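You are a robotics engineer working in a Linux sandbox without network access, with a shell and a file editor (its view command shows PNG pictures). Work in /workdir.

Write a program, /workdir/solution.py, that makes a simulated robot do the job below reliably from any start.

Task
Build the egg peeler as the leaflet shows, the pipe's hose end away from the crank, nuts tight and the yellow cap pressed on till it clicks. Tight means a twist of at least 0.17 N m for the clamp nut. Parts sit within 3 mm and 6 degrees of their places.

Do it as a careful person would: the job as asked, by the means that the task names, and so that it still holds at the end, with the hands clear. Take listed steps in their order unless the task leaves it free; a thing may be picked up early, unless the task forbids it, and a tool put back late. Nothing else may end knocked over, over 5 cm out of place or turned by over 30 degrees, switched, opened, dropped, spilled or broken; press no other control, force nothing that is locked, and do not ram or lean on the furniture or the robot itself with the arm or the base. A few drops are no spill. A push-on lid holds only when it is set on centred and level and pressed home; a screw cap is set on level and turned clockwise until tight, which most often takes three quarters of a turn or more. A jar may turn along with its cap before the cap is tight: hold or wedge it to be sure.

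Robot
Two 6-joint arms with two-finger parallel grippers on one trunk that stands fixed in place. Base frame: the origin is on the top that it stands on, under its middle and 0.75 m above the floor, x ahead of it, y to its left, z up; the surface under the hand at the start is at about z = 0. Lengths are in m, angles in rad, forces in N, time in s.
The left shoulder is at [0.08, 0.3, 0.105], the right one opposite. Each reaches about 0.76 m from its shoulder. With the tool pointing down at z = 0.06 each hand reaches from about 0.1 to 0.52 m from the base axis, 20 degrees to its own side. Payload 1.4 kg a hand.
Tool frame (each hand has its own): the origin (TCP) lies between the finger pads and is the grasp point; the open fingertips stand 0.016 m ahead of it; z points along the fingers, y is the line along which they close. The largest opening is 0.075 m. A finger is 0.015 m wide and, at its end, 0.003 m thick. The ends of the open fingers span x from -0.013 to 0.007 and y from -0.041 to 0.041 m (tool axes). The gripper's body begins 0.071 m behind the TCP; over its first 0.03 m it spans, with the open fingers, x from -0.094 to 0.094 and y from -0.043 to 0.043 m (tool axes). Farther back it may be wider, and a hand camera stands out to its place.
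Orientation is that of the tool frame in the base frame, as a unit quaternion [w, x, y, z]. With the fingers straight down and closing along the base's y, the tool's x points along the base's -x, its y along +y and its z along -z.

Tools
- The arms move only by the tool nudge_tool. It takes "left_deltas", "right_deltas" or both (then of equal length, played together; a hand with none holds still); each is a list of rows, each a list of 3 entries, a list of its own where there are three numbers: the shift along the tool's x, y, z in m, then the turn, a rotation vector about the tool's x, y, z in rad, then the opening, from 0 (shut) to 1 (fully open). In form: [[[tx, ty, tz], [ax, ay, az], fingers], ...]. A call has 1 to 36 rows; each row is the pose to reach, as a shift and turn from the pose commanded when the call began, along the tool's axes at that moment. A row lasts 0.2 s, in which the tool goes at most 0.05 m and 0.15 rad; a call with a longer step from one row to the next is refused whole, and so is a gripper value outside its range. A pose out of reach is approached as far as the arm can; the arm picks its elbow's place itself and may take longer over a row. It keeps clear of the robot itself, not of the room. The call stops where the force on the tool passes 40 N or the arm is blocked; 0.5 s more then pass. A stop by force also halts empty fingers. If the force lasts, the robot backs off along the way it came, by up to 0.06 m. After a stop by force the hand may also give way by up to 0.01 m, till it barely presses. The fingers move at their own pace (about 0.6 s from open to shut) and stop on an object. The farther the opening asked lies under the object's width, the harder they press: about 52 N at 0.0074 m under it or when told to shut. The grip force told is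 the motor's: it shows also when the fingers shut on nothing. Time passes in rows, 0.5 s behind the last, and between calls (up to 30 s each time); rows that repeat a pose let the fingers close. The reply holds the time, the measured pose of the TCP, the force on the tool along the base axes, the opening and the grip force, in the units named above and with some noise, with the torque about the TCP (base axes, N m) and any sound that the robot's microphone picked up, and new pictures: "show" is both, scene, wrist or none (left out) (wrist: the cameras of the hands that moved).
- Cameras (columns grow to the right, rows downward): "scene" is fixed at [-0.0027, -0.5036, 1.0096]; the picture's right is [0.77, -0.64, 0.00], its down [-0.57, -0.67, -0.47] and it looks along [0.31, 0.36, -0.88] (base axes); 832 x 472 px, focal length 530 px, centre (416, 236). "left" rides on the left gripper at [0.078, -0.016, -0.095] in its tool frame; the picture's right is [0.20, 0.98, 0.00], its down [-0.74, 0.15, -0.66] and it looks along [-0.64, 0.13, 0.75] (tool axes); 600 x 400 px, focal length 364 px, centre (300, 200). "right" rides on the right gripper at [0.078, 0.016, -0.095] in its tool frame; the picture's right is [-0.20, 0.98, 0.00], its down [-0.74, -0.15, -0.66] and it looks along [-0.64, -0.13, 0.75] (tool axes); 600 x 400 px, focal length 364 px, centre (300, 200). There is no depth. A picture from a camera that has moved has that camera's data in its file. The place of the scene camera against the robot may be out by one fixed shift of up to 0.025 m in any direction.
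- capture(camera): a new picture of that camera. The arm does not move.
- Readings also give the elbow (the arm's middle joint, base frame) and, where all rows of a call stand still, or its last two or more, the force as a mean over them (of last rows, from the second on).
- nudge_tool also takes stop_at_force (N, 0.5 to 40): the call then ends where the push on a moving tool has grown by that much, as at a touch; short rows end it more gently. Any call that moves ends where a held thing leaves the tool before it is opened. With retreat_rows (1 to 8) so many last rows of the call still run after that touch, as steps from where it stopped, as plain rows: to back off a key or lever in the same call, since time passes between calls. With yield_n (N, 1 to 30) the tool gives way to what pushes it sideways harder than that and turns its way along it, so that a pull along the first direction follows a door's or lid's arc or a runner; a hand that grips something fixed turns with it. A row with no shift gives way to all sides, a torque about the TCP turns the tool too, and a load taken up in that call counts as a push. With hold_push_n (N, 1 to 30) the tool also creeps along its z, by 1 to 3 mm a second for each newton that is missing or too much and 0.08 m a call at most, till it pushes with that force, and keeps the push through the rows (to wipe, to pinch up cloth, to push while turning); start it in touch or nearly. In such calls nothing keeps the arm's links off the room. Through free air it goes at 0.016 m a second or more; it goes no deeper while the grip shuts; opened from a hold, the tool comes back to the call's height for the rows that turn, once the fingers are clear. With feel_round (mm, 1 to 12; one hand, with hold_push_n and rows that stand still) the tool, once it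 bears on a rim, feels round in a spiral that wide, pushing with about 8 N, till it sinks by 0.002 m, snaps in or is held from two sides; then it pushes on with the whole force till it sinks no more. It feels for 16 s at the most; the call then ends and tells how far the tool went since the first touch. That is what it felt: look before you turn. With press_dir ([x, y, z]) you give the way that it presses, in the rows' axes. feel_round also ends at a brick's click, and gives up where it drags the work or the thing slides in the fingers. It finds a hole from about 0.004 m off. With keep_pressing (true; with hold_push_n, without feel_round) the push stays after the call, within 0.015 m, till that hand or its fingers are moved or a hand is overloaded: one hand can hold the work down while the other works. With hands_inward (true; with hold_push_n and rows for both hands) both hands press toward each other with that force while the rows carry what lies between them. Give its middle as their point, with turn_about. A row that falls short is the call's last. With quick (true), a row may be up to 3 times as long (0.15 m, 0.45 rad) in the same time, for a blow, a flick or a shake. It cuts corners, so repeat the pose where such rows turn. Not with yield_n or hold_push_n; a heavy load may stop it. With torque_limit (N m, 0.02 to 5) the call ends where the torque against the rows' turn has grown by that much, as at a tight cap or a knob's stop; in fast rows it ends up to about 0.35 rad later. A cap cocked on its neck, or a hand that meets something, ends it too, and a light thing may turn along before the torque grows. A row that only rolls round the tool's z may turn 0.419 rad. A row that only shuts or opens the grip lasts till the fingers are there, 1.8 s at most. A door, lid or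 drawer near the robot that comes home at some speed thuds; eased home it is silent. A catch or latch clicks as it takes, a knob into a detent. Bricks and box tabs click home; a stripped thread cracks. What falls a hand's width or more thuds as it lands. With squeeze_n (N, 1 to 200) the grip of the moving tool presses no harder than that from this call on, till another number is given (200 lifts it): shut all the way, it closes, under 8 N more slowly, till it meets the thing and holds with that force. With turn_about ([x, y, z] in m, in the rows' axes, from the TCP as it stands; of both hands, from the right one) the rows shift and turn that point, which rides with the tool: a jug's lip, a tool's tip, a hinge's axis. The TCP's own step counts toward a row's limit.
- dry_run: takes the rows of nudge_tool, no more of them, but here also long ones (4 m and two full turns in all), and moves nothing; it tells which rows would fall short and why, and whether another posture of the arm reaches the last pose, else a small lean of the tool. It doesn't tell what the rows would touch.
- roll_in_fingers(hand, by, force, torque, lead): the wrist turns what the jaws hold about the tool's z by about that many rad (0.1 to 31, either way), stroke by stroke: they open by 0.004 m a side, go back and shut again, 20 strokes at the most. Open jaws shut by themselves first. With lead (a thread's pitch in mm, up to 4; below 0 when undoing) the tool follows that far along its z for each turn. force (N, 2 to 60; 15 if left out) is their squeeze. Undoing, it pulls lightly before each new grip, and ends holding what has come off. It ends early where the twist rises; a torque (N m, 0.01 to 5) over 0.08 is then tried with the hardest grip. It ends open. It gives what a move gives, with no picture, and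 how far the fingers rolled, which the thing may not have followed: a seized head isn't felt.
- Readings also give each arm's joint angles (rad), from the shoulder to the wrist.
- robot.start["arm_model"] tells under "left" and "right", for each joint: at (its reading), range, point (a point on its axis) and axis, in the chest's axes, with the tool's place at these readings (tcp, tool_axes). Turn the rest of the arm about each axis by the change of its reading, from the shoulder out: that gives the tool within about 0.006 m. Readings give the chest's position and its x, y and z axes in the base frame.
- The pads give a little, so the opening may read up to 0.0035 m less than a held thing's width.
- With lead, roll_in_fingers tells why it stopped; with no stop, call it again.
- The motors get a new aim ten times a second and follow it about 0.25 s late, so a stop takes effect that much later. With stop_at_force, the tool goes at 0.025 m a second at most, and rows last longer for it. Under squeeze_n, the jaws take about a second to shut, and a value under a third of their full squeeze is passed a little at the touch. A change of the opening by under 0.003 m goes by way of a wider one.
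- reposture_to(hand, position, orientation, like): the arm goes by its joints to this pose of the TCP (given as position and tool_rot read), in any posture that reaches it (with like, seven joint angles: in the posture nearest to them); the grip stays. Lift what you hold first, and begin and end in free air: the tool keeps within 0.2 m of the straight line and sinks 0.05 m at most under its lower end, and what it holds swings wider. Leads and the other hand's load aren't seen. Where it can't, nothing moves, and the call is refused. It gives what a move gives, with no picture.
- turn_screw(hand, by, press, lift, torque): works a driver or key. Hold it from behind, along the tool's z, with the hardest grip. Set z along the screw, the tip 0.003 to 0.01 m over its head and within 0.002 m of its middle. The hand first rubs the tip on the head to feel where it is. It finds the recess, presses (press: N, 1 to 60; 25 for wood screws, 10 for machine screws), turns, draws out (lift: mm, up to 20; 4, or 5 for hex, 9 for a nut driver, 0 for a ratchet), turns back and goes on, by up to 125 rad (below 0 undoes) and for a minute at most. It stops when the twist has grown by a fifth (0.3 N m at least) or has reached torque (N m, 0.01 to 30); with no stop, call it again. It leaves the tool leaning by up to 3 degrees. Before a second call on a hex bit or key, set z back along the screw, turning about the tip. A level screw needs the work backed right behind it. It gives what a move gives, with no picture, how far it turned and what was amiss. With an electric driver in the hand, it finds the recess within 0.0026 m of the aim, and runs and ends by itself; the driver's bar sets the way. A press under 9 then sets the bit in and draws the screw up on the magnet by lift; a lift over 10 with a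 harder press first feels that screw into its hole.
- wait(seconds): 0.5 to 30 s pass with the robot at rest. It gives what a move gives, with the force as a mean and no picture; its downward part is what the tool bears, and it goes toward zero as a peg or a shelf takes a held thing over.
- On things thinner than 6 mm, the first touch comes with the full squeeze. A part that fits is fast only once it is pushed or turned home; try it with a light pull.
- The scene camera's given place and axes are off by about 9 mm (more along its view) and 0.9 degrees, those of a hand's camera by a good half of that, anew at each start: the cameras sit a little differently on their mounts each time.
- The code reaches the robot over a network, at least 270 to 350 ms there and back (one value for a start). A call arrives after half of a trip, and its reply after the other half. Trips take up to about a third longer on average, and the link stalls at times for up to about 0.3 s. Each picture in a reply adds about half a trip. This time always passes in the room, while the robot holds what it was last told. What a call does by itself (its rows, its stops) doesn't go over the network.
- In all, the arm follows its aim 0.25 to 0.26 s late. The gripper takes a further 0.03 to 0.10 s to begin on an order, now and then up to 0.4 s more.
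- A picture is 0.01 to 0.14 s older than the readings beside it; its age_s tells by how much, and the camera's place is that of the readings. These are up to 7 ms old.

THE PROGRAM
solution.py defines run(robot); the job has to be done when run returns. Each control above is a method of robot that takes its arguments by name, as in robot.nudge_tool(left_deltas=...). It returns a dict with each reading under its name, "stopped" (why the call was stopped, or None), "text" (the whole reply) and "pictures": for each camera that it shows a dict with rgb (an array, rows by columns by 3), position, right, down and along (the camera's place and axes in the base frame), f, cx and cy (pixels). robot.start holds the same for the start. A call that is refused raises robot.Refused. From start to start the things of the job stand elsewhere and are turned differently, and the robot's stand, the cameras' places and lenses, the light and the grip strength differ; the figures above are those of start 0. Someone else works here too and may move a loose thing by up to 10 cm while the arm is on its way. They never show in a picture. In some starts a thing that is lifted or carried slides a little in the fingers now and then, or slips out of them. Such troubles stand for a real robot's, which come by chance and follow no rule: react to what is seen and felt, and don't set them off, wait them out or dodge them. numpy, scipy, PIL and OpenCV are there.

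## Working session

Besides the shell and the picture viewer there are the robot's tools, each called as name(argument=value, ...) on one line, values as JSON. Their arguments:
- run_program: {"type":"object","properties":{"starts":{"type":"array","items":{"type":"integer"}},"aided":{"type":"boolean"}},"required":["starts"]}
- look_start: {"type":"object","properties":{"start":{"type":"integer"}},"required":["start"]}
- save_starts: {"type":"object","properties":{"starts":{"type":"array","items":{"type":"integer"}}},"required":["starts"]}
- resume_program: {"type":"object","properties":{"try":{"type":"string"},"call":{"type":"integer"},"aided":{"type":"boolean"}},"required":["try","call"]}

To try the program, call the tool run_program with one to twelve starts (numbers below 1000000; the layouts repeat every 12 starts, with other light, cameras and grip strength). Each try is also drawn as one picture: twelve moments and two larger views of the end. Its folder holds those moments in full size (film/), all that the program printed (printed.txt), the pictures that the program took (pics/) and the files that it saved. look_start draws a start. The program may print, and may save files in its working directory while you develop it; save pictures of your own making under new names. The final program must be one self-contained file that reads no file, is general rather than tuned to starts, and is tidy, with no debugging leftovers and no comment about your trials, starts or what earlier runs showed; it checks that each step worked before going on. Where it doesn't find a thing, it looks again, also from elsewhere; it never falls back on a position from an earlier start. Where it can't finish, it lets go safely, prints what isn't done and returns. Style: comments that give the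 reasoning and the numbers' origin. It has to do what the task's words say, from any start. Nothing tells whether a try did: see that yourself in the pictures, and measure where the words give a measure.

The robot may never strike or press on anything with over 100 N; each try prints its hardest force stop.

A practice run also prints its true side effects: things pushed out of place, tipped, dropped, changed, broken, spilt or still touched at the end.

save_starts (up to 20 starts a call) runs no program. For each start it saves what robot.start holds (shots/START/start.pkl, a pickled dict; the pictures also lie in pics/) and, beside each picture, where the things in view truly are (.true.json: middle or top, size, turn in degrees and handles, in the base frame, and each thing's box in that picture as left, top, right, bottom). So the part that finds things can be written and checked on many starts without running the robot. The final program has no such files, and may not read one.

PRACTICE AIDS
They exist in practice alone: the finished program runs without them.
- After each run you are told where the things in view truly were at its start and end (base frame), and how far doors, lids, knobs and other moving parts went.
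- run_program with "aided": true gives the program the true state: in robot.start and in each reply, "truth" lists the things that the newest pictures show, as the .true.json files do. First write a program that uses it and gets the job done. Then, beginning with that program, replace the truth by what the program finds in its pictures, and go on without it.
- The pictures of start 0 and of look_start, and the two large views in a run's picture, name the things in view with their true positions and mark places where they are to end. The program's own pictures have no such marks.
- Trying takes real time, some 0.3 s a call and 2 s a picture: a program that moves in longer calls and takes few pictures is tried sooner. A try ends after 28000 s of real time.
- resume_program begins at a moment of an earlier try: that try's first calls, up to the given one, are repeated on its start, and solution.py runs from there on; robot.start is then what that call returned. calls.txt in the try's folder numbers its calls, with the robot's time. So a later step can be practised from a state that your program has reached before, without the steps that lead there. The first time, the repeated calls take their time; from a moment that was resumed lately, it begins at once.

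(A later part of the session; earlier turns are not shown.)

```bash
cd /workdir && cat src/e_arm.py src/f_scene.py
```

```text
# ---------------------------------------------------------------- one arm and its calibration

def sag(hand, q):
    """How far the joints give under the arm's weight, unseen by the motors. The masses (kg) are
    estimates; the give (degrees per N m) was fitted to camera measurements along with them."""
    shoulder, elbow, pitch, wrist = np.moveaxis(skeleton(hand, q), -2, 0)
    T = tool_pose(hand, q)
    gripper = T[..., :3, 3] + T[..., :3, :3] @ np.array([-0.04, 0, -0.11])
    masses = [((shoulder + elbow) / 2, 1.0), ((elbow + pitch) / 2, 1.0), (wrist, 0.6), (gripper, 0.9)]
    outward = turns(2, q[..., 0])[..., :3, 0]
    moments = [sum(mass * ((X - joint) * outward).sum(-1) for X, mass in masses[k:])
               for k, joint in enumerate((shoulder, elbow, pitch))]
    twist = np.cross(gripper - wrist, -0.9 * EZ)
    yaw_axis = (turns(2, q[..., 0]) @ turns(1, q[..., 1:4].sum(-1)))[..., :3, 0]
    moments += [(twist * yaw_axis).sum(-1), (twist * T[..., :3, 2]).sum(-1)]
    return np.stack([0 * moments[0], *moments], -1) * 9.8 * DEG * np.array([0, 0.08, 0.07, 0.24, 1.18, 2.7])


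# What is calibrated for each arm, and how much it is expected to be off: the zeros of the six
# joints, the camera's mount (shift and turn), and the shift and tilt of the arm's foot.
ERROR_SPREAD = np.r_[np.array([0.5, 0.4, 0.4, 3, 2.2, 3]) * DEG, [0.5 * MM] * 3, [0.25 * DEG] * 3,
                     [2.5 * MM] * 3, [0.35 * DEG] * 2]
FOOT_TILT = np.array([0, -1.2 * DEG])  # the part of that tilt which every calibration finds


class Arm:
    """The state of one arm. `joints` and `aim` are in the motors' terms, which are some degrees
    off; `true_tool` and `joints_for` translate between those and true poses."""

    def __init__(self, hand, start):
        self.hand = hand
        self.read(start)
        self.aim = self.reading
        self.first_joints = self.joints
        self.measured_mount = camera_mount(hand)
        self.set_errors(np.zeros(len(ERROR_SPREAD)))
        self.opening = 1.0
        self.load = None  # the thing in the fingers
        self.hold = None  # its pose in the tool frame

    def read(self, reply):
        w, x, y, z = reply[self.hand + "_tool_rot"]
        R = Rotation.from_quat([x, y, z, w]).as_matrix()
        picture = reply.get("pictures", {}).get(self.hand)
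        if picture is not None:  # the camera's axes are told with one more digit than the tool's
            axes = np.transpose([picture["right"], picture["down"], picture["along"]])
            R = Rotation.from_matrix(axes).as_matrix() @ camera_mount(self.hand)[:3, :3].T
        self.reading = pose(R, reply[self.hand + "_position"])
        self.joints = joint_angles(self.hand, self.reading)
        self.gap = reply[self.hand + "_finger_gap"]
        self.force = np.array(reply[self.hand + "_contact_force"])
        self.torque = np.array(reply[self.hand + "_wrist_torque"])

    def set_errors(self, errors):
        self.errors = errors
        errors = errors * ERROR_SPREAD
        self.zeros = errors[:6]
        self.mount = nudged(self.measured_mount, errors[6:12])
        self.foot = pose(rot(np.r_[FOOT_TILT + errors[15:], 0]))
        # The readings are true, within millimetres, for the TCP in its starting posture.
        off = tool_pose(self.hand, self.first_joints) - self.true_tool(self.first_joints)
        self.foot[:3, 3] = off[:3, 3] + errors[12:15]

    def true_tool(self, q):
        return self.foot @ tool_pose(self.hand, q + self.zeros + sag(self.hand, q))

    def joints_for(self, T):
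        q = joint_angles(self.hand, inv(self.foot) @ T) - self.zeros
        return q - sag(self.hand, q)

    @property
    def tool(self):
        return self.true_tool(self.joints)

    def load_points(self):
        return None if self.load is None else apply(self.hold, self.load.shape.edges[::4, :3])


Sighting = namedtuple("Sighting", "arm joints seen weight place")


def sighting(view, match, place):
    """The frame as one picture shows it. `place` numbers the places at which it has stood."""
    # 0.4 mm and 0.12 degrees are what the model of the arm leaves unexplained.
    variance = np.linalg.inv(match.certainty + leeway(30, 30, 6, 10)) \
        + np.linalg.inv(leeway(0.4, 0.4, 0.12, 0.12))
    weight = np.linalg.cholesky(np.linalg.inv(variance)).T
    return Sighting(view.arm, view.joints, inv(view.pose) @ match.pose, weight, place)


def calibrate(arms, sightings):
    """Find the arms' errors with which all sightings agree on where the frame stood, flat on the
    table, and return its last place. Weights fall with the residual, so that a wrong sighting
    does little harm."""
    joints, seen, weights = (np.array([getattr(s, name) for s in sightings])
                             for name in ("joints", "seen", "weight"))
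    _, first, place = np.unique([s.place for s in sightings], return_index=True, return_inverse=True)
    n = len(ERROR_SPREAD) * len(arms)

    def frame_poses(x):
        found = np.zeros_like(seen)
        for arm, errors in zip(arms, np.split(x[:n], len(arms))):
            arm.set_errors(errors)
            own = np.array([s.arm is arm for s in sightings])
            found[own] = arm.true_tool(joints[own]) @ arm.mount @ seen[own]
        return found

    def residuals(x):
        found, stood = frame_poses(x), x[n:].reshape(-1, 3)[place] * [MM, MM, DEG]
        turned = Rotation.from_matrix(found[:, :3, :3] @ turns(2, -stood[:, 2])[:, :3, :3]).as_rotvec()
        off = np.c_[found[:, :2, 3] - stood[:, :2], found[:, 2, 3], turned]
        return np.r_[(weights @ off[..., None]).ravel(), x[:n]]

    x = np.concatenate([arm.errors for arm in arms])
    x = np.r_[x, np.ravel([(*T[:2, 3] / MM, heading(T[:, 0]) / DEG) for T in frame_poses(x)[first]])]
    for round_ in range(7):
        r = residuals(x)
        if round_ < 2:
            J = np.transpose([(residuals(x + 0.01 * e) - r) / 0.01 for e in np.eye(len(x))])
        worst = np.linalg.norm(r[:-n].reshape(-1, 6), axis=1)
        w = np.r_[np.repeat(1 / (1 + (worst / 4) ** 2 * (round_ > 0)), 6), np.ones(n)]
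        x = x - np.linalg.solve((J.T * w) @ J, (J.T * w) @ r)
    frame_poses(x)
    return shift(*x[-3:-1] * MM) @ turn(EZ, x[-1] * DEG)


# ---------------------------------------------------------------- what lies where

def laid_flat(T):
    return shift(*T[:2, 3]) @ turn(EZ, heading(T[:, 0]))


class Thing:
    """Something on the table. A part that has been fitted has a `seat`: its pose on the frame."""

    def __init__(self, kind, T, belief=0.0):
        self.kind, self.shape, self.pose, self.belief = kind, kind.shape, T, belief
        self.seat = None
        self.held = False

    @property
    def place(self):
        return self.pose[:3, 3]

    def overlaps(self, other):
        if np.linalg.norm(self.place - other.place) > self.kind.radius + other.kind.radius:
            return False
        return any(np.mean(a.shape.depth(apply(inv(a.pose) @ b.pose, b.shape.body)) > -2.5 * MM) > 0.45
                   for a, b in ((self, other), (other, self)))


# The robot's own fixed parts: the camera mast and the column of each arm.
MAST = Shape([post(0, 0, 56, (0, 60)), post(0, 0, 36, (60, 900))])
ARM_FOOT = Shape([post(0, 0, 42, (0, 70))])
ROBOT_PARTS = [(MAST, np.eye(4))] + [(ARM_FOOT, shift(*BASE[hand])) for hand in HANDS]


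class Relief:
    """The height of the table and all that stands on it, in cells of 1 mm. What is clear of it
    can be reached from straight above."""

    LOW, SIZE = np.array([-0.3, -0.9]), (1200, 1800)

    def __init__(self, bodies):
        self.height = np.zeros(self.SIZE, np.float32)
        for shape, T in bodies:
            for solid in shape.solids:
                self._add(solid, T)
        self._widened = {0: self.height}

    def _add(self, solid, T):
        corners = (apply(T, solid.corners)[:, :2] - self.LOW) / MM
        low = np.clip(np.ceil(corners.min(0)).astype(int), 0, self.SIZE)
        high = np.clip(np.floor(corners.max(0)).astype(int) + 1, 0, self.SIZE)
        x, y = (np.float32(self.LOW[k] + MM * np.arange(low[k], high[k])) for k in (0, 1))
        top = np.full((len(x), len(y)), 9, np.float32)
        bottom = -top
        for nx, ny, nz, d in np.float32(solid.planes @ inv(T)):
            level = -(nx * x[:, None] + (ny * y + d)) / (nz if abs(nz) > 1e-5 else np.float32(1e-5))
            if nz >= -1e-5:
                np.minimum(top, level, out=top)
            else:
                np.maximum(bottom, level, out=bottom)
        window = self.height[low[0]:high[0], low[1]:high[1]]
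        np.maximum(window, np.where(top >= bottom, top, 0), out=window)

    def under(self, X, widen=0):
        """The greatest height within `widen` mm of each point."""
        if widen not in self._widened:
            self._widened[widen] = cv2.dilate(self.height, np.ones((2 * widen + 1,) * 2, np.uint8))
        i, j = (np.clip((X[..., k] - self.LOW[k]) / MM + 0.5, 0, self.SIZE[k] - 1).astype(np.int32)
                for k in (0, 1))
        return self._widened[widen][i, j]

    def clearance(self, X, widen=0):
        return (X[..., 2] - self.under(X, widen)).min(-1)


class Scene:
    """All that has been found, and the means to find the rest in pictures."""

    def __init__(self):
        self.things = []
        self.mirages = []  # things once believed in, that a closer look did not bear out

    def of(self, kind):
        return [thing for thing in self.things if thing.kind is kind]

    @property
    def frame(self):
        return self.of(FRAME)[0]

    def missing(self, kinds):
        return [kind for kind in kinds if len(self.of(kind)) < kind.count]

    def move_frame(self, T):
        self.frame.pose = T
        for thing in self.things:
            if thing.seat is not None:
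                thing.pose = T @ thing.seat

    def bodies(self, without=()):
        return (ROBOT_PARTS + [(WALL, leaflet.pose) for leaflet in self.of(LEAFLET)]
                + [(thing.shape, thing.pose) for thing in self.things if thing not in without and not thing.held])

    def hiders(self, view, T, radius, without=()):
        """The bodies that may stand between the camera and something at T."""
        sight = T[:3, 3] - view.eye
        kept = []
        for shape, where in self.bodies(without):
            to = apply(where, shape.corners.mean(0)) - view.eye
            off = to - sight * np.clip(to @ sight / (sight @ sight), 0, 1)
            if np.linalg.norm(off) < radius + shape.radius and shape is not WALL:
                kept.append((shape, where))
        return kept

    def ground(self, xy):
        """The height of the table, or of the tray or the frame's plate that lies there."""
        for kind, top in ((TRAY, 8 * MM), (FRAME, PLATE_TOP * MM)):
            for thing in self.of(kind):
                if kind.shape.depth(apply(inv(thing.pose), [[*xy, thing.place[2] + top - MM]]))[0] > 0:
                    return top
        return 0.0

    def first_fit(self, view, kind, T):
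        """Bring a rough find down to its ground and fit it; parts also lean on edges and pegs."""
        if kind in PARTS:
            sight = T[:3, 3] - view.eye
            T = shift(*sight * self.ground(T[:2, 3]) / sight[2]) @ T
            hiders = self.hiders(view, T, kind.radius, self.of(TRAY))
            return rate(view, kind, T, hiders, (3, 2, 1.3, 0.8), leeway(8, 3, 12, 10))
        return rate(view, kind, T, ROBOT_PARTS, (8, 5, 3, 1.5, 0.8), leeway(25, 1, 0.3, 8))

    def weigh(self, kind, T, views):
        """A thing at about T as all views together show it, with how well they bear it out."""
        total, information, pull = 0, leeway(20, 5, 15, 15), np.zeros(6)
        weight = 0.35 if kind.radius < 0.03 else 0.1  # a small shape fits by chance more easily
        body = apply(T, kind.shape.body)
        worths = [view.shows(body).mean() ** 2 * min(1, (0.4 / np.linalg.norm(T[:3, 3] - view.eye)) ** 3)
                  for view in views]
        for k in np.argsort(worths)[::-1][:min(5, np.count_nonzero(worths))]:
            view = views[k]
            hiders = self.hiders(view, T, kind.radius, self.of(TRAY)) if kind in PARTS else ROBOT_PARTS
            match = rate(view, kind, T, hiders, (4, 2.2, 1.2, 0.8), leeway(4, 3, 5, 4))
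            worth = match.share ** 2 * min(1, (0.4 / np.linalg.norm(T[:3, 3] - view.eye)) ** 3)
            total, weight = total + worth * match.score, weight + worth
            if match.score > 0.4:
                known = np.linalg.inv(np.linalg.inv(match.certainty + leeway(40, 40, 60, 60))
                                      + np.linalg.inv(leeway(1.5, 1.5, 0.5, 0.5)))
                information, pull = information + known, pull + known @ gap_between(match.pose, T)
        T = nudged(T, np.linalg.solve(information, pull))
        return Thing(kind, T if kind in PARTS else laid_flat(T), total / weight)

    def candidates(self, kind, rest, views, overheads):
        rough = sorted(((score, T, overhead.view) for overhead in overheads
                        for score, T in overhead.search(kind, rest) if score > 0.28), key=lambda entry: -entry[0])
        tried, found = [], []
        for _, T, view in rough[:10 + 8 * kind.count]:
            if any(kind.apart(T, other) < 9 * MM for other in tried):
                continue
            match = self.first_fit(view, kind, T)
            if match.score > 0.33 and self.has_room(Thing(kind, match.pose)):
                found.append(self.weigh(kind, match.pose, views))
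                tried += [T, found[-1].pose] * bool(match.score > 0.6)
        return found

    def cradled(self, kind, views):
        places = [tray.pose @ shift(*np.array(place) * MM) @ turn(EZ, side * np.pi / 2)
                  for tray in self.of(TRAY) for place in CRADLED.get(kind, ()) for side in BOTH]
        return [self.weigh(kind, T, views) for T in places]

    def admit(self, found, least):
        for thing in sorted(found, key=lambda thing: -thing.belief):
            if thing.belief > least and self.missing([thing.kind]) and self.has_room(thing):
                if thing.kind is TRAY:
                    thing.shape = FITTED_TRAYS["left" if thing.place[1] > 0 else "right"]
                self.things.append(thing)

    def find(self, kinds, views, overheads, least):
        """Add what is missing of these kinds and is borne out at least that well. Large things
        come first, so that none of their features is taken for a small thing, and the usual way
        of lying before the others."""
        doubtful = []
        for kind in sorted(self.missing(kinds), key=lambda kind: -kind.radius):
            found = self.cradled(kind, views)
            self.admit(found, max(least, CERTAIN))
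            for rest in range(len(kind.rests)):
                if self.missing([kind]):
                    found += self.candidates(kind, rest, views, overheads)
                    self.admit(found, max(least, CERTAIN))
            doubtful += found
        self.admit(doubtful, least)

    def has_room(self, thing):
        if thing.kind in PARTS and any(np.mean(TRAY_RIM.depth(apply(inv(tray.pose) @ thing.pose, thing.shape.body))
                                               > -2 * MM) > 0.45 for tray in self.of(TRAY)):
            return False
        solid = [other for other in self.things if other.kind is not TRAY or thing.kind is TRAY]
        ghosts = [other for other in self.mirages if other.kind is thing.kind]
        return not any(thing.overlaps(other) for other in solid + ghosts if not other.held)


def rate(view, kind, T, hiders, blurs, prior):
    """Fit a model and mark it down for as much of it as has the wrong colour."""
    match = fit(view, kind.shape, T, prior, blurs, hiders)
    body = apply(match.pose, kind.shape.body)
    body = body[view.shows(body, hiders)]
    colour = view.colour_at(body, kind.colour).mean() if len(body) > 2 else 0.5
    return match._replace(score=match.score * (0.4 + 0.6 * ramp(colour, 0, 0.6)))


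CERTAIN = 0.56
```

```bash
cd /workdir && cat src/g_reach.py src/h_motion.py
```

```text
# ---------------------------------------------------------------- room for the gripper

FULL_GAP = 0.075


def points_along(corners, pairs, step):
    ends = np.array(corners, float)[np.array(pairs)]
    return np.vstack([np.linspace(a, b, int(np.linalg.norm(a - b) / step) + 2) for a, b in ends]) * MM


TIP_POINTS = points_along(FINGER_TIP, [(0, 1), (2, 3), (0, 4), (1, 5), (2, 6), (3, 7)], 3.5)
ROOT_POINTS = points_along(FINGER_ROOT + [(-12, 5.7, -12), (-38, 20, -70)],
                           [(0, 4), (1, 5), (2, 6), (3, 7), (8, 9)], 7)
# The body as the data sheet gives it, and the wrist behind it, both 8 mm small sideways.
BODY_POINTS = MM * np.array([*itertools.product(np.linspace(-86, 86, 10), (-35, -12, 12, 35), (-71,)),
                             *itertools.product((-88, -44, 0, 44, 92), (-38, 38), (-100, -125)),
                             *itertools.product((-84, -4), (-40, 40), (-150, -195))])


def placed(tools, points):
    tools = np.float32(tools)
    return np.float32(points) @ np.swapaxes(tools[..., :3, :3], -1, -2) + tools[..., None, :3, 3]


def clearance(relief, tools, gap, widen, load=None):
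    """How high the gripper and its load are over all that stands within `widen` mm of them.
    Where its points are sparser, the relief is widened further to close the gaps."""
    found = [relief.clearance(placed(tools, BODY_POINTS), widen + 10)]
    for side in BOTH:
        finger = tools.copy()
        finger[..., :3, 3] += tools[..., :3, 1] * side * np.asarray(gap)[..., None] / 2
        found += [relief.clearance(placed(finger, TIP_POINTS * [1, side, 1]), widen),
                  relief.clearance(placed(finger, ROOT_POINTS * [1, side, 1]), widen + 2)]
    if load is not None:
        found.append(relief.clearance(placed(tools, load), widen + 2))
    return np.min(found, axis=0)


def ease(q):
    """How far (rad) a posture is from the joints' ends and from a straight elbow."""
    return np.minimum(joint_room(q), np.nan_to_num(q[..., 2] + FOREARM_BEND) - 0.3)


def crowding(hand, q):
    """How much nearer than is comfortable (m) the hand is to its own arm's column and upper arm.
    The distances are those below which the robot's dry runs begin to refuse poses."""
    shoulder, elbow, _, wrist = np.moveaxis(skeleton(hand, q), -2, 0)
    X = placed(tool_pose(hand, q), MM * np.array([(0, -38, 0), (0, 38, 0), (-70, -38, -60), (-70, 38, -60),
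                                                  (-44, 0, -110), (80, -25, -90), (80, 25, -90)]))
    keep = MM * np.array([85, 85, 85, 85, 148, 80, 80])
    arm = [BASE[hand] + 0 * shoulder, shoulder, 0.7 * shoulder + 0.3 * elbow, 0.4 * shoulder + 0.6 * elbow]
    return np.max([(keep - np.linalg.norm(X - point[..., None, :], axis=-1)).max(-1) for point in arm], axis=0)


# ---------------------------------------------------------------- grasps

# A pinch is a line through a part on which the pads can close: a point of it (mm), its
# direction, the part's width there, and a cost for being off centre or less firm.
Pinch = namedtuple("Pinch", "centre axis width cost")


def pinches(axis, width, centres, cost=0.0):
    first = np.array(centres[0])
    return [Pinch(c, axis, width, cost + 0.025 * np.linalg.norm(c - first)) for c in centres]


PINCHES = {
    PAN: pinches(EY, 54, [(x, 0, 5) for x in (0, -14, 14, -28, 28)]),
    BLOCK: pinches(EX, 17.9, [(0, y, z) for y in (0, -6, 6) for z in (4, -4)])
    + pinches(EX, 17.9, [(0, y, 4) for y in (-27, 27)], 1.5),
    DRIVE: pinches(EY, 24, [(x, 0, 0) for x in (8, -6, 22, -20, 36)]),
    IDLER: pinches(EY, 24, [(x, 0, 0) for x in (4, -10, 18, -24, 32)]),
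    CLAMP: pinches(EX, 7.7, [(0, 0, z) for z in (0, 8, 18)])
    + pinches(EY, 22.6, [(0, 0, z) for z in (4, 16, 26)], 2) + pinches(EZ, 8.3, [(0, 24, -16)], 3),
    NUT: pinches(EY, 22.8, [(0, 0, 0)]) + pinches(EZ, 14, [(0, 0, 0)], 2),
    GUARD: pinches(EY, 3.8, [(x, 0, 10) for x in (0, -14, 14, -28, 28)])
    + pinches(EZ, 41.6, [(x, 0, 0) for x in (0, 20, 40)], 1),
    SPACER: pinches(EY, 22, [(0, 0, z) for z in (3, 0, 7)]),
    WHEEL: pinches(EY, 23.8, [(0, 0, 5)]) + pinches(EZ, 8, [(-30, 0, -6)], 3),
    CAP: pinches(EY, 19.8, [(0, 0, -1)]),
    PIPE: pinches(EY, 12, [(x, 0, 0) for x in (-12, 2, -26, 16, -40)]),
}


class Grasps:
    """All ways to hold a kind of part: tool poses in its frame, as [grasp, symmetry]. The same
    grasp may be taken under one symmetry and given up under another."""

    TILTS = np.arange(0, 360, 10) * DEG

    def __init__(self, kind):
        tools, self.width, self.cost = [], [], []
        for pinch in PINCHES[kind]:
            for spin, side in itertools.product(self._spins(kind), BOTH):
                y = side * pinch.axis
                x = across(y)[0]
                fan = spin @ pose(np.c_[x, y, np.cross(x, y)], np.array(pinch.centre) * MM) @ turns(1, self.TILTS)
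                for back in (4, 8, 11):  # the fingertips reach 16 mm less that past the pinch
                    tools += list(fan @ shift(z=-back * MM))
                    self.width += [pinch.width * MM] * len(fan)
                    self.cost += [pinch.cost + {4: 0, 8: 0.25, 11: 0.8}[back]] * len(fan)
        tools, self.width, self.cost = np.array(tools), np.array(self.width), np.array(self.cost)
        keep = [self._fits(kind, T, width) for T, width in zip(tools, self.width)]
        self.width, self.cost = self.width[keep], self.cost[keep]
        angles = np.arange(0, 360, 15) * DEG
        spins = [np.eye(4)] if kind.spin is None else turns(int(kind.spin.argmax()), angles)
        self.symmetries = np.array([spin @ twin for twin in kind.twins for spin in spins])
        self.tools = self.symmetries @ tools[keep][:, None]

    @staticmethod
    def _spins(kind):
        """The wheel's hub is round, but its handle makes each way of closing on it another grasp."""
        return turns(2, np.arange(0, 180, 15) * DEG) if kind is WHEEL else [np.eye(4)]

    @staticmethod
    def _fits(kind, T, width):
        finger = np.vstack([TIP_POINTS, ROOT_POINTS])[::2] + [0, width / 2 + 4.5 * MM, 0]
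        points = np.vstack([finger, finger * [1, -1, 1], BODY_POINTS[:40]])
        return kind.shape.depth(apply(T, points)).max() < -1.2 * MM


GRASPS = {kind: Grasps(kind) for kind in PARTS}


# ---------------------------------------------------------------- moving the arms

class Trouble(Exception):
    """A step did not work out; the job looks again and decides what to do about it."""


ROW_SHIFT, ROW_TURN, MOST_ROWS = 0.047, 0.142, 36  # just inside the limits of nudge_tool
LIFTED = np.array([0, -0.25, 1.55, 1.35, 0, 0])  # a posture with the hand high over everything


def strides(tools):
    """The lengths of the steps along a path of poses, in rows at full speed."""
    moved = np.linalg.norm(np.diff(tools[..., :3, 3], axis=-2), axis=-1)
    cosine = ((tools[..., 1:, :3, :3] * tools[..., :-1, :3, :3]).sum((-1, -2)) - 1) / 2
    return np.maximum(moved / ROW_SHIFT, np.arccos(np.clip(cosine, -1, 1)) / ROW_TURN)


def through(postures, n):
    """A path with n steps from each posture (along the second last axis) to the next."""
    legs = np.linspace(postures[..., :-1, :], postures[..., 1:, :], n, endpoint=False, axis=-2)
    return np.concatenate([legs.reshape(*postures.shape[:-2], -1, 6), postures[..., -1:, :]], axis=-2)


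def straight(A, B, n=12):
    step = gap_between(B, A)
    return np.array([nudged(A, s * step) for s in np.linspace(0, 1, n + 1)])


def paced(hand, path, pace, rows=None):
    """Rows along a path of postures that start and end gently and peak at `pace` of full speed."""
    along = np.r_[0, np.cumsum(strides(tool_pose(hand, path)) + 1e-9)]
    rows = rows or int(1.45 * along[-1] / pace) + 2
    speed = np.r_[np.sin(np.pi * (np.arange(rows) + 0.5) / rows) ** 0.75, 0]  # a last row to come to rest
    at = along[-1] * np.cumsum(speed) / speed.sum()
    return tool_pose(hand, np.transpose([np.interp(at, along, angles) for angles in path.T]))


def ways_up(q):
    """Postures over q, from q itself to ones that clear everything."""
    high = LIFTED + q * [1, 0, 0, 0, 0, 1]
    return np.array([q + share * (high - q) - [0, back, 0, 0, 0, 0]
                     for share, back in ((0, 0), (0, 0.1), (0, 0.22), (0, 0.4), (0.2, 0.08), (0.5, 0.1), (1, 0))])


class Rig:
    """The robot's controls. Poses handed to it are true poses; see Arm."""

    def __init__(self, robot):
        self.robot = robot
        self.arms = [Arm(hand, robot.start) for hand in HANDS]

    def call(self, control, **arguments):
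        reply = getattr(self.robot, control)(**arguments)
        for arm in self.arms:
            arm.read(reply)
        return reply

    def play(self, rows, show="none", **options):
        """Run rows, given per arm as poses in the motors' terms; tell whether all went through."""
        length = max(len(poses) for poses in rows.values())
        for first in range(0, length, MOST_ROWS):
            part = {arm: poses[np.minimum(np.arange(first, min(first + MOST_ROWS, length)), len(poses) - 1)]
                    for arm, poses in rows.items()}
            deltas = {arm.hand + "_deltas": [[T[:3, 3].tolist(), rotvec(T[:3, :3]).tolist(), arm.opening]
                                             for T in inv(arm.aim) @ poses] for arm, poses in part.items()}
            self.reply = self.call("nudge_tool", show=show, **deltas, **options)
            cut = self.reply["stopped"] or any("reach" in key for key in self.reply)
            for arm, poses in part.items():
                # After a stop, or a call that felt its way, the robot aims at where it is.
                arm.aim = arm.reading if cut or "hold_push_n" in options else poses[-1]
            if cut:
                return False
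        return True

    def glide(self, arm, T, pace=0.3, **options):
        """Go straight to T, keeping the small lead that the aim has over the tool."""
        path = arm.joints_for(straight(arm.tool, T))
        if joint_room(path[1:]).min() < -0.02:
            raise Trouble("a pose is out of reach")
        path += joint_angles(arm.hand, arm.aim) - path[0]
        return self.play({arm: paced(arm.hand, path, pace)}, **options)

    def settle(self, arm, T, within=0.7 * MM):
        """Reach T closely: the joints' friction leaves each move a little short."""
        for _ in range(4):
            off = gap_between(T, arm.tool)
            if np.linalg.norm(off[:3]) < within and np.linalg.norm(off[3:]) < 12 * within:
                break
            self.glide(arm, T)

    def route(self, arm, goal, relief):
        """The cheapest of some ways through the air, by its length and by how close it passes."""
        start = joint_angles(arm.hand, arm.aim)
        paths = through(np.array([[start, a, b, goal] for a in ways_up(start) for b in ways_up(goal)]), 12)
        paths = paths[joint_room(paths[:, 2:-2]).min(1) > min(0.01, joint_room(start), joint_room(goal)) - 1e-6]
        tools = arm.true_tool(paths)
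        steps = strides(tools)
        load = arm.load_points()
        near, wide = (clearance(relief, tools, arm.gap, widen, load) for widen in (1, 9))
        allowed = np.minimum(near[:, [0, -1]].min(1, keepdims=True), 0) - 1.5 * MM
        low = np.minimum(wide, tools[..., 2, 3] - 0.06)  # small things may lie where none is known
        risk = np.clip(0.025 - low, 0, 0.04) + 2 * np.maximum(crowding(arm.hand, paths), 0)
        cost = (steps * (1 + 150 * (risk[:, 1:] + risk[:, :-1]))).sum(1) + 1e4 * (near < allowed).any(1)
        if cost.min() >= 1e4:
            raise Trouble("no clear way")
        return paths[cost.argmin()]

    def travel(self, goals):
        """Move arms through the air; each has a goal posture and a relief to keep clear of."""
        rows = {arm: paced(arm.hand, self.route(arm, *goal), 0.75 if arm.load else 0.95)
                for arm, goal in goals.items()}
        if not self.play(rows):
            raise Trouble("a move was cut short: " + str(self.reply["stopped"]))

    def grip(self, arm, gap):
        arm.opening = float(np.clip(gap / FULL_GAP, 0, 1))
        self.play({arm: arm.aim[None]})

    def looks(self, arms):
        self.play({arm: arm.aim[None] for arm in arms}, show="wrist")
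        return [View(self.reply["pictures"][arm.hand], arm, arm.joints, arm.gap) for arm in arms]

    def look(self, arm):
        return self.looks([arm])[0]
```

```bash
cd /workdir && cat src/i_survey.py src/j_job.py
```

```text
# ---------------------------------------------------------------- looking around

# Places on the table, 2 cm apart, that one of the arms can reach.
CELLS = np.array([(x, y, 0.012) for x in np.arange(0.02, 0.73, 0.02) for y in np.arange(-0.66, 0.67, 0.02)])
CELLS = CELLS[np.min([np.linalg.norm(CELLS - BASE[hand], axis=1) for hand in HANDS], axis=0) < 0.64]
CELLS = CELLS[np.min([np.linalg.norm(CELLS - T[:3, 3], axis=1) for _, T in ROBOT_PARTS], axis=0) > 0.06]

# Until they have been found, the frame and the parts may stand anywhere, and the leaflet anywhere
# at the back. While both arms move, each keeps to its half; else the other one is parked.
ANYTHING_LOW = (Shape([box((-100, 760), (-700, 700), (0, 108))]), np.eye(4))
ANY_LEAFLET = (Shape([slab((-700, 700), [(-480, 0), (-630, 270), (-760, 270), (-760, 0)])]), turn(EZ, np.pi / 2))
FENCE = Shape([box((-100, 430), (-40, 40), (0, 600))])
PARKED = {hand: np.array([0.8 * side, -0.45, 1.6, 1.3, 0, 0]) for hand, side in SIDE.items()}


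def sharpness(points, cameras):
    """How well, from 0 to 1, cameras [..., 4, 4] show things at points, by distance and slant."""
    sight = np.float32(points) - np.float32(cameras[..., None, :3, 3])
    far = np.linalg.norm(sight, axis=-1)
    return np.minimum((0.27 / far) ** 2, 1) * ramp(-sight[..., 2] / far, 0.2, 0.6)


class Viewpoints:
    """Postures from which one arm can look at the table, on its own side and over everything."""

    def __init__(self, arm):
        self.arm = arm
        low, high = (-1.7, 0.1, 0.24, 2.0, -1.0, -2.0), (1.7, 0.44, 0.52, 3.5, 1.0, 2.0)
        q = bend_arm(*np.random.default_rng(0).uniform(low, high, (40000, 6)).T)
        q = q[(ease(q) > 0.08) & (crowding(arm.hand, np.nan_to_num(q)) < -0.01)][:6000]
        relief = Relief(ROBOT_PARTS + [ANYTHING_LOW, ANY_LEAFLET, (FENCE, shift(y=-0.04 * SIDE[arm.hand]))])
        self.postures = q[clearance(relief, arm.true_tool(q), FULL_GAP, 14) > 0.03][:1500]
        # Directions from the camera, in steps of 10 pixels, in which the fingers leave the view free.
        slopes = np.stack([*np.meshgrid(np.arange(-29, 30), np.arange(-19, 16)), np.full((35, 59), 36.4)], -1)
        rays = apply(arm.mount, slopes.reshape(-1, 3))
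        hidden = np.any([shape.hides(apply(inv(T), rays), apply(inv(T), arm.mount[:3, 3]), 3 * MM)
                         for shape, T in fingers_at(np.eye(4), FULL_GAP)], axis=0)
        self.free = np.pad(~hidden.reshape(35, 59), 1)
        self.freshness = np.ones(len(self.postures))

    def take(self, number):
        """That posture. It and those near it are passed over for the next few pictures."""
        eyes = (tool_pose(self.arm.hand, self.postures) @ self.arm.mount)[:, :3, 3]
        near = np.exp(-(np.linalg.norm(eyes - eyes[number], axis=1) / 0.07) ** 2)
        self.freshness = (0.1 + 0.9 * self.freshness) * (1 - near)
        return self.postures[number]

    def sights(self, points):
        """How well each posture shows each point."""
        cameras = np.float32(self.arm.true_tool(self.postures) @ self.arm.mount)
        X = (np.float32(points) - cameras[:, None, :3, 3]) @ cameras[:, :3, :3]
        u, v = (np.clip(36.4 * X[..., k] / np.maximum(X[..., 2], 1e-3) + middle, 0, 2 * middle).astype(int)
                for k, middle in ((0, 30), (1, 20)))
        return self.free[np.minimum(v, 36), u] * sharpness(points, cameras)


class Lookout(Rig):
    """The robot with its picture of the table, and the ways to keep that up to date."""

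    def __init__(self, robot):
        super().__init__(robot)
        self.scene = Scene()
        self.viewpoints = {arm: Viewpoints(arm) for arm in self.arms}
        self.sightings = []
        self.frame_places = 0  # how often the frame has been moved

    def relief(self, arm=None, without=(), fence=0.29):
        """What an arm has to keep clear of; the other arm is beyond a fence, that far over."""
        bodies = self.scene.bodies(without) + [ANY_LEAFLET] * bool(self.scene.missing([LEAFLET]))
        bodies += [ANYTHING_LOW] * bool(self.scene.missing([FRAME]))
        return Relief(bodies + ([(FENCE, shift(y=-fence * SIDE[arm.hand]))] if arm else []))

    def look_from(self, goals):
        """Send arms to postures on their own sides, and take a picture with each."""
        self.travel({arm: (q, self.relief(arm, fence=0.04 if len(goals) > 1 else 0.29)) for arm, q in goals.items()})
        return self.looks(list(goals))

    def look_at(self, unseen, arms):
        """Take the pictures that show the most of what is unseen (a weight for each of CELLS,
        which is lowered by as much as they do show)."""
        goals, left, open_ = {}, unseen.copy(), unseen > 0.01 * unseen.max()
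        for arm in arms:
            points = self.viewpoints[arm]
            sights = points.sights(CELLS[open_])
            way = np.abs(points.postures - arm.joints).max(1)
            best = (sights @ np.float32(left[open_]) * (1 - 0.04 * way) * points.freshness).argmax()
            goals[arm] = points.take(best)
            left[open_] *= 1 - 0.8 * sights[best]
        views = self.look_from(goals)
        for view in views:
            unseen *= self.left_unseen(view)
        return views

    def left_unseen(self, view):
        """What a picture leaves of the chance that something lies at each of CELLS unnoticed."""
        left = 1 - 0.8 * view.shows(CELLS, self.scene.bodies(self.scene.of(TRAY))) * sharpness(CELLS, view.pose)
        for leaflet in self.scene.of(LEAFLET):
            x, y, _ = apply(inv(leaflet.pose), CELLS).T
            left[(x > 0.18) | ((x > 0.03) & (np.abs(y) < 0.2))] = 0
        return left

    def survey(self):
        views = self.find_frame()
        views += self.study_frame()
        unseen = np.ones(len(CELLS))
        for view in views:
            view.refresh()
            unseen *= self.left_unseen(view)
        for _ in range(4):
            views += self.look_at(unseen, self.arms)
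        self.search((TRAY, LEAFLET, *PARTS), unseen, views)

    def find_frame(self):
        """Look at the middle of the table till the frame shows whole. The first pictures also
        tell where each camera sits on its gripper."""
        unseen = np.exp(-0.5 * (((CELLS - [0.35, 0, 0]) / [0.12, 0.17, 1]) ** 2).sum(1))
        views, mounts, found = [], {}, []
        for round_ in range(8):
            new = self.look_at(unseen, self.arms)
            views += new
            for view in new:
                mount, score = measure_mount(view)
                if score > mounts.get(view.arm, 0):
                    mounts[view.arm], view.arm.measured_mount = score, mount
                    view.arm.set_errors(view.arm.errors)
                view.refresh()
                for _, T in Overhead(view, ROBOT_PARTS).search(FRAME, 0)[:3]:
                    found += [(rate(view, FRAME, U, ROBOT_PARTS, (8, 5, 3, 1.5, 0.8), UNCALIBRATED), view)
                              for U in (T, T @ shift(sum(PIERS) * MM) @ turn(EZ, np.pi))]
            match, view = max(found, key=lambda entry: entry[0].score * ramp(entry[0].share, 0.3, 0.9))
            if round_ > 0 and match.score * ramp(match.share, 0.3, 0.9) > 0.68 - 0.03 * round_:
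                self.sightings.append(sighting(view, match, 0))
                self.scene.things.append(Thing(FRAME, calibrate(self.arms, self.sightings)))
                self.sight_frame([other for other in views if other is not view])
                return views
        raise Trouble("the frame is not to be seen")

    def sight_frame(self, views):
        """Calibrate the arms further with those of the views that show the frame well."""
        frame = self.scene.frame
        for view in views:
            view.refresh()
            matches = [rate(view, FRAME, T, ROBOT_PARTS, (8, 5, 3, 1.5, 0.8), UNCALIBRATED)
                       for T in (frame.pose, slid(view, FRAME.shape, frame.pose, 0.04))]
            match = max(matches, key=lambda match: match.score)
            if match.score > 0.6 and match.share > 0.4:
                self.sightings.append(sighting(view, match, self.frame_places))
                frame.pose = calibrate(self.arms, self.sightings)

    def study_frame(self):
        """Look at the frame from postures that differ as much as they can in every joint."""
        views, tried = [], {arm: [s.joints for s in self.sightings if s.arm is arm] for arm in self.arms}
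        for round_ in range(7):
            if round_ >= 3 and min(sum(s.arm is arm for s in self.sightings) for arm in self.arms) >= 5:
                break
            goals = {}
            for arm, points in self.viewpoints.items():
                sights = points.sights(apply(self.scene.frame.pose, thinned(FRAME.shape.edges, 60)[:, :3]))
                worth = (sights > 0).mean(1) ** 3 * sights.mean(1) ** 0.5
                good = points.postures[np.argsort(worth)[-70:]]
                apart = (good[:, None] - np.array(tried[arm] + [np.full(6, 9)])) * [1, 1, 1, 1, 1, 0.4]
                goals[arm] = good[np.linalg.norm(apart, axis=2).min(1).argmax()]
                tried[arm].append(goals[arm])
            views += self.look_from(goals)
            self.sight_frame(views[-2:])
        return views

    def search(self, kinds, unseen, views):
        """Find what is missing of these kinds, in the views given and in as many more as it takes.
        The longer it takes, the fainter a find will do; each is checked from close by later."""
        overheads = []
        for least in (0.56, 0.54, 0.5, 0.46, 0.42, 0.38, 0.34, 0.34):
            hiders = self.scene.bodies(self.scene.of(TRAY))
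            overheads += [Overhead(view, hiders) for view in views[len(overheads):]]
            self.scene.find([kind for kind in kinds if kind.facing], views, overheads, least - 0.14)
            self.scene.find([kind for kind in kinds if not kind.facing], views, overheads, least)
            if not self.scene.missing(kinds):
                return
            for _ in range(2):
                views += self.look_at(unseen, self.arms)


UNCALIBRATED = leeway(30, 30, 6, 10)  # how far off a picture can be before the arm is calibrated


# ---------------------------------------------------------------- the leaflet

# A step puts a kind of part on a seat (mm, in the frame). The part first meets what guides it
# `entry` mm higher, and is let go `drop` mm over its seat if the fingers have no room lower down.
Step = namedtuple("Step", "kind seat entry drop")
MIDDLE = sum(PIERS) / 2


def steps_of(kind, places, entry, drop=0):
    return [Step(kind, shift(*np.array(place) * MM), entry * MM, drop * MM) for place in places]


STEPS = (steps_of(PAN, [(MIDDLE, 0, 30)], 66)
         + steps_of(BLOCK, [(x, 0, 63) for x in PIERS], 50)
         + steps_of(DRIVE, [(MIDDLE, -ROLLER_Y, 62.5)], 18)
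         + steps_of(IDLER, [(MIDDLE, ROLLER_Y, 62.5)], 18, 11)
         + steps_of(CLAMP, [(x, 0, 96) for x in PIERS], 24)
         + steps_of(NUT, [(x, y * STUD_Y, 91.3) for x in PIERS for y in BOTH], 16)
         + steps_of(GUARD, [(MIDDLE, y * GUARD_Y, 81.3) for y in BOTH], 22)
         + steps_of(SPACER, [(*SPINDLE_XY, 61)], 58)
         + steps_of(WHEEL, [(*SPINDLE_XY, 84)], 32)
         + steps_of(CAP, [(*SPINDLE_XY, 104)], 10)
         + steps_of(PIPE, [(MIDDLE, 0, 132)], 14))

APPROACH = 0.03


def grasp_costs(arm, kind, T, relief, spare, rise, wanted=None):
    """What each grasp [grasp, symmetry] of a part at T costs this arm; infinite if the hand has
    no room with `spare` more opening, or can't also hold the part `rise` higher."""
    grasps = GRASPS[kind]
    cost = np.full(grasps.tools.shape[:2], np.inf)
    up = T[2, :3] @ grasps.tools[..., :3, :3]
    chosen = (up[..., 2] < -0.55) & (np.abs(up[..., 1]) < 0.55)
    if wanted is not None:
        chosen &= wanted[:, None]
    index = np.argwhere(chosen)
    tools = T @ grasps.tools[chosen]
    room = ease(arm.joints_for(shift(z=rise) @ tools))
    index, tools, room = (a[room > 0.02] for a in (index, tools, room))
    q = arm.joints_for(tools)
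    room = np.minimum(room, ease(q))
    gap = grasps.width[index[:, 0]] + spare
    fits = (room > 0.02) & (clearance(relief, tools, gap, 0) > 1.2 * MM)
    index, tools, room, q, gap = (a[fits] for a in (index, tools, room, q, gap))
    tight = sum(clearance(relief, tools, gap, widen) < above * MM for widen, above in ((2, 2), (5, 3.5)))
    cost[tuple(index.T)] = (0.7 * tight + 6 * np.maximum(0.2 - room, 0) + 2 * (1 + tools[:, 2, 2])
                            + 6 * tools[:, 2, 1] ** 2 + 150 * np.maximum(crowding(arm.hand, q), 0))
    return cost


Carry = namedtuple("Carry", "cost arm grasp width target")


class Job(Lookout):

    def plan(self, thing, step, arms):
        grasps, relief = GRASPS[thing.kind], self.relief(None, [thing])
        goal = self.scene.frame.pose @ shift(z=step.drop) @ step.seat
        best = None
        for arm in arms:
            give = grasp_costs(arm, thing.kind, goal, relief, 4 * MM, step.entry - step.drop + 0.01)
            take = grasp_costs(arm, thing.kind, thing.pose, relief, 8 * MM, 0.025, np.isfinite(give).any(1))
            cost = grasps.cost + 1.5 * give.min(1) + take.min(1)
            k = cost.argmin()
            if np.isfinite(cost[k]) and (best is None or cost[k] < best.cost):
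                best = Carry(cost[k], arm, grasps.tools[k, take[k].argmin()], grasps.width[k],
                             goal @ grasps.tools[k, give[k].argmin()])
        return best

    def refit(self, view, thing, reach):
        hiders = self.scene.hiders(view, thing.pose, thing.kind.radius, [thing] + self.scene.of(TRAY))
        matches = [rate(view, thing.kind, T, hiders, (6, 4, 2.5, 1.5, 0.8), leeway(6, 2, 4, 8))
                   for T in (thing.pose, slid(view, thing.shape, thing.pose, reach, hiders))]
        return max(matches, key=lambda match: match.score)

    def fit_load(self, view):
        """The pose of the held part in the tool frame. The pads centre it and set it square to
        them; it may lie anywhere between them, and pivot about the line on which they close."""
        arm = view.arm
        axes = np.kron(np.eye(2), view.tool[:3, :3])
        prior = axes @ np.diag(1 / np.r_[np.array([3, 0.4, 1.5]) * MM, np.array([1.5, 4, 1.5]) * DEG] ** 2) @ axes.T
        match = fit(view, arm.load.shape, view.tool @ arm.hold, prior, (9, 6, 4, 2.5, 1.5, 0.8))
        return match._replace(pose=inv(view.tool) @ match.pose)

    def fit_frame(self, view, known):
        """The frame with all that is on it, as one more picture shows it. `known` is the inverse
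        variance of its pose so far; what comes back includes that."""
        arm, frame = view.arm, self.scene.frame
        fitted = [thing for thing in self.scene.things if thing.seat is not None]
        whole = Group([(FRAME.shape, np.eye(4))] + [(thing.shape, thing.seat) for thing in fitted])
        hiders = self.scene.hiders(view, frame.pose, FRAME.radius, [frame] + fitted)
        if arm.load:
            hiders.append((arm.load.shape, view.tool @ arm.hold))
        match = fit(view, whole, frame.pose, known, (5, 3, 1.5, 0.8), hiders)
        return match._replace(certainty=match.certainty + known)

    def go(self, arm, q, without=()):
        for other in self.arms:
            if other is not arm and np.abs(other.joints - PARKED[other.hand]).max() > 0.1:
                self.travel({other: (PARKED[other.hand], self.relief())})
        self.travel({arm: (q, self.relief(arm, without))})

    def over(self, arm, T, height):
        """The posture that has the tool so much over T, leaning outward if it has to."""
        q = arm.joints_for(shift(z=height) @ T)
        if ease(q) > 0.05:
            return q
        q = arm.joints_for(T)
        return q - [0, height / np.linalg.norm((T[:3, 3] - BASE[arm.hand])[:2]), 0, 0, 0, 0]

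    def pick(self, thing, step):
        carry = self.plan(thing, step, self.arms)
        arm = carry.arm
        arm.opening = 1.0
        self.go(arm, self.over(arm, thing.pose @ carry.grasp, 0.075))
        match = self.refit(self.look(arm), thing, 0.015)
        note("hover", thing.kind.name, arm.hand, match.score, match.share, gap_between(match.pose, thing.pose) * U)
        thing.pose = match.pose
        carry = self.plan(thing, step, [arm])
        self.go(arm, arm.joints_for(thing.pose @ carry.grasp @ shift(z=-APPROACH)))
        match = self.refit(self.look(arm), thing, 0.004)
        note("near", match.score, match.share, gap_between(match.pose, thing.pose) * U, "cost", carry.cost, carry.grasp[:3, 3] / MM)
        thing.pose = match.pose
        T = thing.pose @ carry.grasp
        arm.opening = min((carry.width + 0.01) / FULL_GAP, 1)
        self.settle(arm, T @ shift(z=-APPROACH), 1.2 * MM)
        self.glide(arm, T)
        self.settle(arm, T, 1.2 * MM)
        arm.hold = inv(arm.tool) @ thing.pose
        self.grip(arm, 0)
        note("gap", arm.gap / MM, carry.width / MM, "off", gap_between(arm.tool, T) * U)
        arm.load, thing.held = thing, True
        self.play({arm: paced(arm.hand, through(np.array([arm.joints, self.over(arm, T, 0.03)]), 6), 0.3)})
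        return carry

    def line_up(self, arm, seat, known):
        """Look, and work out the tool pose that puts the load on that seat."""
        view = self.look(arm)
        held = self.fit_load(view)
        change = gap_between(held.pose, arm.hold)
        arm.hold = arm.load.kind.nearest(held.pose, arm.hold)
        frame = self.fit_frame(view, known)
        moved = gap_between(frame.pose, self.scene.frame.pose)
        self.scene.move_frame(frame.pose)
        part = view.tool @ arm.hold
        goal = arm.load.kind.nearest(frame.pose @ seat, part)
        note("  load", held.score, held.share, change * U, "frame", frame.score, frame.share, moved * U, np.sqrt(np.diag(np.linalg.inv(frame.certainty)))[:3] / MM, "off", gap_between(goal, part) * U)
        known = np.linalg.inv(np.linalg.inv(frame.certainty) + np.linalg.inv(leeway(0.3, 0.3, 0.1, 0.1)))
        return goal @ inv(arm.hold), known

    def place(self, carry, step):
        arm = carry.arm
        self.go(arm, arm.joints_for(shift(z=step.entry - step.drop + 0.01) @ carry.target))
        above = shift(z=step.entry + 0.003) @ step.seat
        T, known = self.line_up(arm, above, leeway(1.5, 1, 0.3, 0.4))
        for _ in range(3):
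            self.settle(arm, T, 0.4 * MM)
            T, known = self.line_up(arm, above, known)
            off = gap_between(T, arm.tool)
            if np.linalg.norm(off[:2]) < 0.5 * MM and np.linalg.norm(off[3:]) < 0.5 * DEG:
                break
        return T

    def release(self, carry, step):
        arm, thing = carry.arm, carry.arm.load
        self.grip(arm, carry.width + 0.005)
        arm.load, thing.held, thing.seat = None, False, step.seat
        thing.pose = self.scene.frame.pose @ step.seat
        arm.aim = arm.reading
        self.glide(arm, arm.tool @ shift(z=-APPROACH))
```

```bash
cd /workdir && cat solution.py devtools.py lib.py edit.py t22.py t26.py
```

```text
import sys; sys.path.insert(0,'/workdir')
from devtools import *
def run(robot):
    robot,J=resumed(robot,'016_start1/job202.pkl',202); sc=J.scene
    try:
        for st in STEPS[4:7]:
            th=min([t for t in sc.of(st.kind) if t.seat is None],key=lambda th:(J.plan(th,st,J.arms) or [99])[0]); c=J.pick(th,st); arm=c.arm
            T=J.place(c,st); z0=T[2,3]-st.entry-0.003
            ok=J.glide(arm,shift(z=-st.entry-0.003+(st.drop or -0.004))@T,0.15,stop_at_force=10); note('down',ok,(arm.tool[2,3]-z0)*1000,arm.force,gap_between(arm.tool,T)*U)
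            J.release(c,st); J.look(arm); print(last_truth(robot,st.kind.name)); mark(J)
    except Exception as e: short_trace(e)
    dump(robot)
from lib import *
OFF={'drive roller':14,'idle roller':3.5,'spray pipe':-15.7}
def true_centre(th):
    k=th.kind; c={'bearing clamp':(0,0,12),'crank wheel':(0,0,10)}.get(k.name,(OFF.get(k.name,0),0,0)); return apply(th.pose,np.array(c)*MM)
def report(sc,TR):
    used=set(); out=[]
    for th in sc.things:
        if th.kind not in PARTS: out.append(f'{th.kind.name[:4]}{th.belief:.2f}@{th.place[0]*1000:.0f},{th.place[1]*1000:.0f},{heading(th.pose[:,0])/DEG:.0f}'); continue
        c=true_centre(th); C=[(np.linalg.norm(c-t['centre']),i) for i,t in enumerate(TR) if t['name']==th.kind.name]
        d,i=min(C) if C else (9,-1); nm=th.kind.name.split()[-1][:4]
        if d<0.02: used.add(i); out.append(f'{nm}{th.belief:.2f}'+(f'({d*1000:.0f})' if d>0.004 else ''))
        else: out.append(f'!!{nm}{th.belief:.2f}@{c[0]*1000:.0f},{c[1]*1000:.0f},{c[2]*1000:.0f}')
    print('  ',' '.join(out)); print('   MISSED',[(t['name'],t['centre']) for i,t in enumerate(TR) if i not in used and t['name'] in KINDS and 'frame' not in t['name']],'lack',[k.name for k in sc.missing(PARTS)])
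class Spy:
    """wraps the robot: keeps replies"""
    def __init__(s,r): s._r=r; s.start=r.start; s.Refused=r.Refused; s.log=[r.start]; s.n=0
    def __getattr__(s,n):
        f=getattr(s._r,n)
        def g(**kw):
            r=f(**kw); s.n+=1; r['call']=(s.n,n,{k:v for k,v in kw.items() if 'deltas' not in k}); s.log.append(r); return r
        return g
import io
class _P(pickle.Pickler):
    def persistent_id(s,o):
        if isinstance(o,Kind): return ('k',o.name)
        if isinstance(o,Shape):
            for k in KINDS.values():
                if k.shape is o: return ('s',k.name)
            for h,x in FITTED_TRAYS.items():
                if x is o: return ('t',h)
        if isinstance(o,(Spy,Fake)): return ('r',0)
        if isinstance(o,(View,Overhead,Relief)): return ('n',0)
class _U(pickle.Unpickler):
    def persistent_load(s,p): return {'k':lambda:KINDS[p[1]],'s':lambda:KINDS[p[1]].shape,'t':lambda:FITTED_TRAYS[p[1]],'r':lambda:s.robot,'n':lambda:None}[p[0]]()
def save_job(J,f):
    with open(f,'wb') as o: _P(o).dump(J)
def open_job(f,robot):
    with open(f,'rb') as o: u=_U(o); u.robot=robot; return u.load()
def views_of(L,J):
    V=[]
    for r in L[1:]:
        for arm in J.arms:
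            if arm.hand in r.get('pictures',{}): arm.read(r); V.append(View(r['pictures'][arm.hand],arm,arm.joints,arm.gap)); V[-1].n=r['call'][0]
    return V
import traceback
def short_trace(e):
    fr=traceback.extract_tb(e.__traceback__); print('EXC',repr(e)[:300],' < '.join(f'{f.name}:{f.lineno}' for f in fr[::-1][:5]),'|',fr[-1].line)
def resumed(robot,f,n):
    robot=Spy(robot); robot.n=n; J=open_job('/workdir/runs/'+f,robot); return robot,J
def mark(J,name=None):
    save_job(J,f'job{J.robot.n}.pkl'); print('MARK',J.robot.n,name or '')
def last_truth(robot,name):
    for r in robot.log[::-1]:
        T=[t for t in r.get('truth',[]) if name in t['name']]
        if T: return [(t['centre'],t['yaw'],t.get('tilt')) for t in T]
def dump(robot): pickle.dump(robot.log,open('log.pkl','wb'))
import os; os.environ.setdefault('OPENBLAS_NUM_THREADS','1')
import glob,pickle,time,sys
_src=''.join(open(f).read() for f in sorted(glob.glob('/workdir/src/*.py')))
open('/tmp/all_%d.py'%os.getuid(),'w').write(_src)
exec(compile(_src,'/tmp/all_%d.py'%os.getuid(),'exec'))
np.set_printoptions(precision=2,suppress=True,linewidth=170)
U=np.array([1000]*3+[1/DEG]*3)
def draw(v,items,s=1,gam=0.8,hiders=()):
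    im=np.clip(255*(np.maximum(v.image[:,:,::-1],0)/255.)**gam,0,255).astype(np.uint8); im=cv2.resize(im,None,fx=s,fy=s,interpolation=cv2.INTER_CUBIC)
    for sh,T in items:
        E,_=v.edges_of(sh,T,hiders,3000)
        for u in (v.pixels(apply(T,E[:,:3]))+0.5)*s-0.5: cv2.circle(im,tuple(int(x) for x in np.round(u*16)),9,(255,0,255),-1,cv2.LINE_AA,4)
    return im
def truths(L):
    out={}
    for r in L:
        for t in r.get('truth',[]): out[(t['name'],tuple(np.round(t['centre'],2)))]=t
    return list(out.values())
KINDS={k.name:k for k in PARTS+(FRAME,TRAY,LEAFLET)}
def load_job(robot,s):
    J=Job(robot); C=pickle.load(open(f'/workdir/runs/009_start{s}/cal2.pkl','rb')); L0=pickle.load(open(f'/workdir/shots/{s}/start.pkl','rb'))
    for arm in J.arms:
        arm.first_joints=Arm(arm.hand,L0).joints; arm.measured_mount=C[arm.hand][0]; arm.set_errors(C[arm.hand][1])
    for n,T in pickle.load(open(f'/workdir/runs/009_start{s}/things.pkl','rb')):
        th=Thing(KINDS[n],T if KINDS[n] in PARTS else laid_flat(T),1)
        if n=='tray': th.shape=FITTED_TRAYS['left' if T[1,3]>0 else 'right']
        J.scene.things.append(th)
    return J
class Fake:
    def __init__(s,n): s.start=pickle.load(open(f'/workdir/shots/{n}/start.pkl','rb'))
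def note(*a):
    print(*[(f'{x:.2f}' if isinstance(x,(float,np.floating)) else np.array2string(x,precision=1,suppress_small=True,separator=' ').replace('  ',' ') if isinstance(x,np.ndarray) else x) for x in a])
def sub(f,a,b):
    f='/workdir/src/'+f if '/' not in f else f
    s=open(f).read(); assert s.count(a)==1,(f,a,s.count(a)); open(f,'w').write(s.replace(a,b))
def between(f,a,b,new):
    f='/workdir/src/'+f; s=open(f).read(); i=s.index(a); j=s.index(b,i) if b else len(s); open(f,'w').write(s[:i]+new+s[j:])
from devtools import *
run=sys.argv[1]; s=int(run.split('start')[1].split('/')[0]); J=open_job(f'runs/{run}',Fake(s)); sc=J.scene
for st in STEPS[int(sys.argv[2]):int(sys.argv[3])]:
    t=time.time(); C=[(J.plan(th,st,J.arms),th) for th in sc.of(st.kind) if th.seat is None]; ok=[c for c in C if c[0]]
    if not C: print(st.kind.name,'absent'); continue
    c,th=min(ok,key=lambda c:c[0].cost) if ok else C[0]
    note(st.kind.name,th.place*1000,time.time()-t,*((c.cost,c.arm.hand,c.grasp[:3,3]*1000,c.target[:3,2]*10,c.arm.joints_for(c.target)) if c else ()))
    th.seat=st.seat; th.pose=sc.frame.pose@st.seat
from devtools import *
L=pickle.load(open('runs/017_start1/log.pkl','rb')); J=open_job('runs/017_start1/job268.pkl',Fake(1)); V=views_of(L,J)
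print([v.n for v in V])
for r in L[1:]:
    if r['stopped'] or any('reach' in k for k in r): print(r['call'],r['stopped'],[(k,v) for k,v in r.items() if 'reach' in k])
S=[v for v in V if 243<v.n<300]
cv2.imwrite('v/a.png',np.vstack([np.hstack([draw(S[k],[]) for k in ks]) for ks in ((0,3),(4,-1))]))
```

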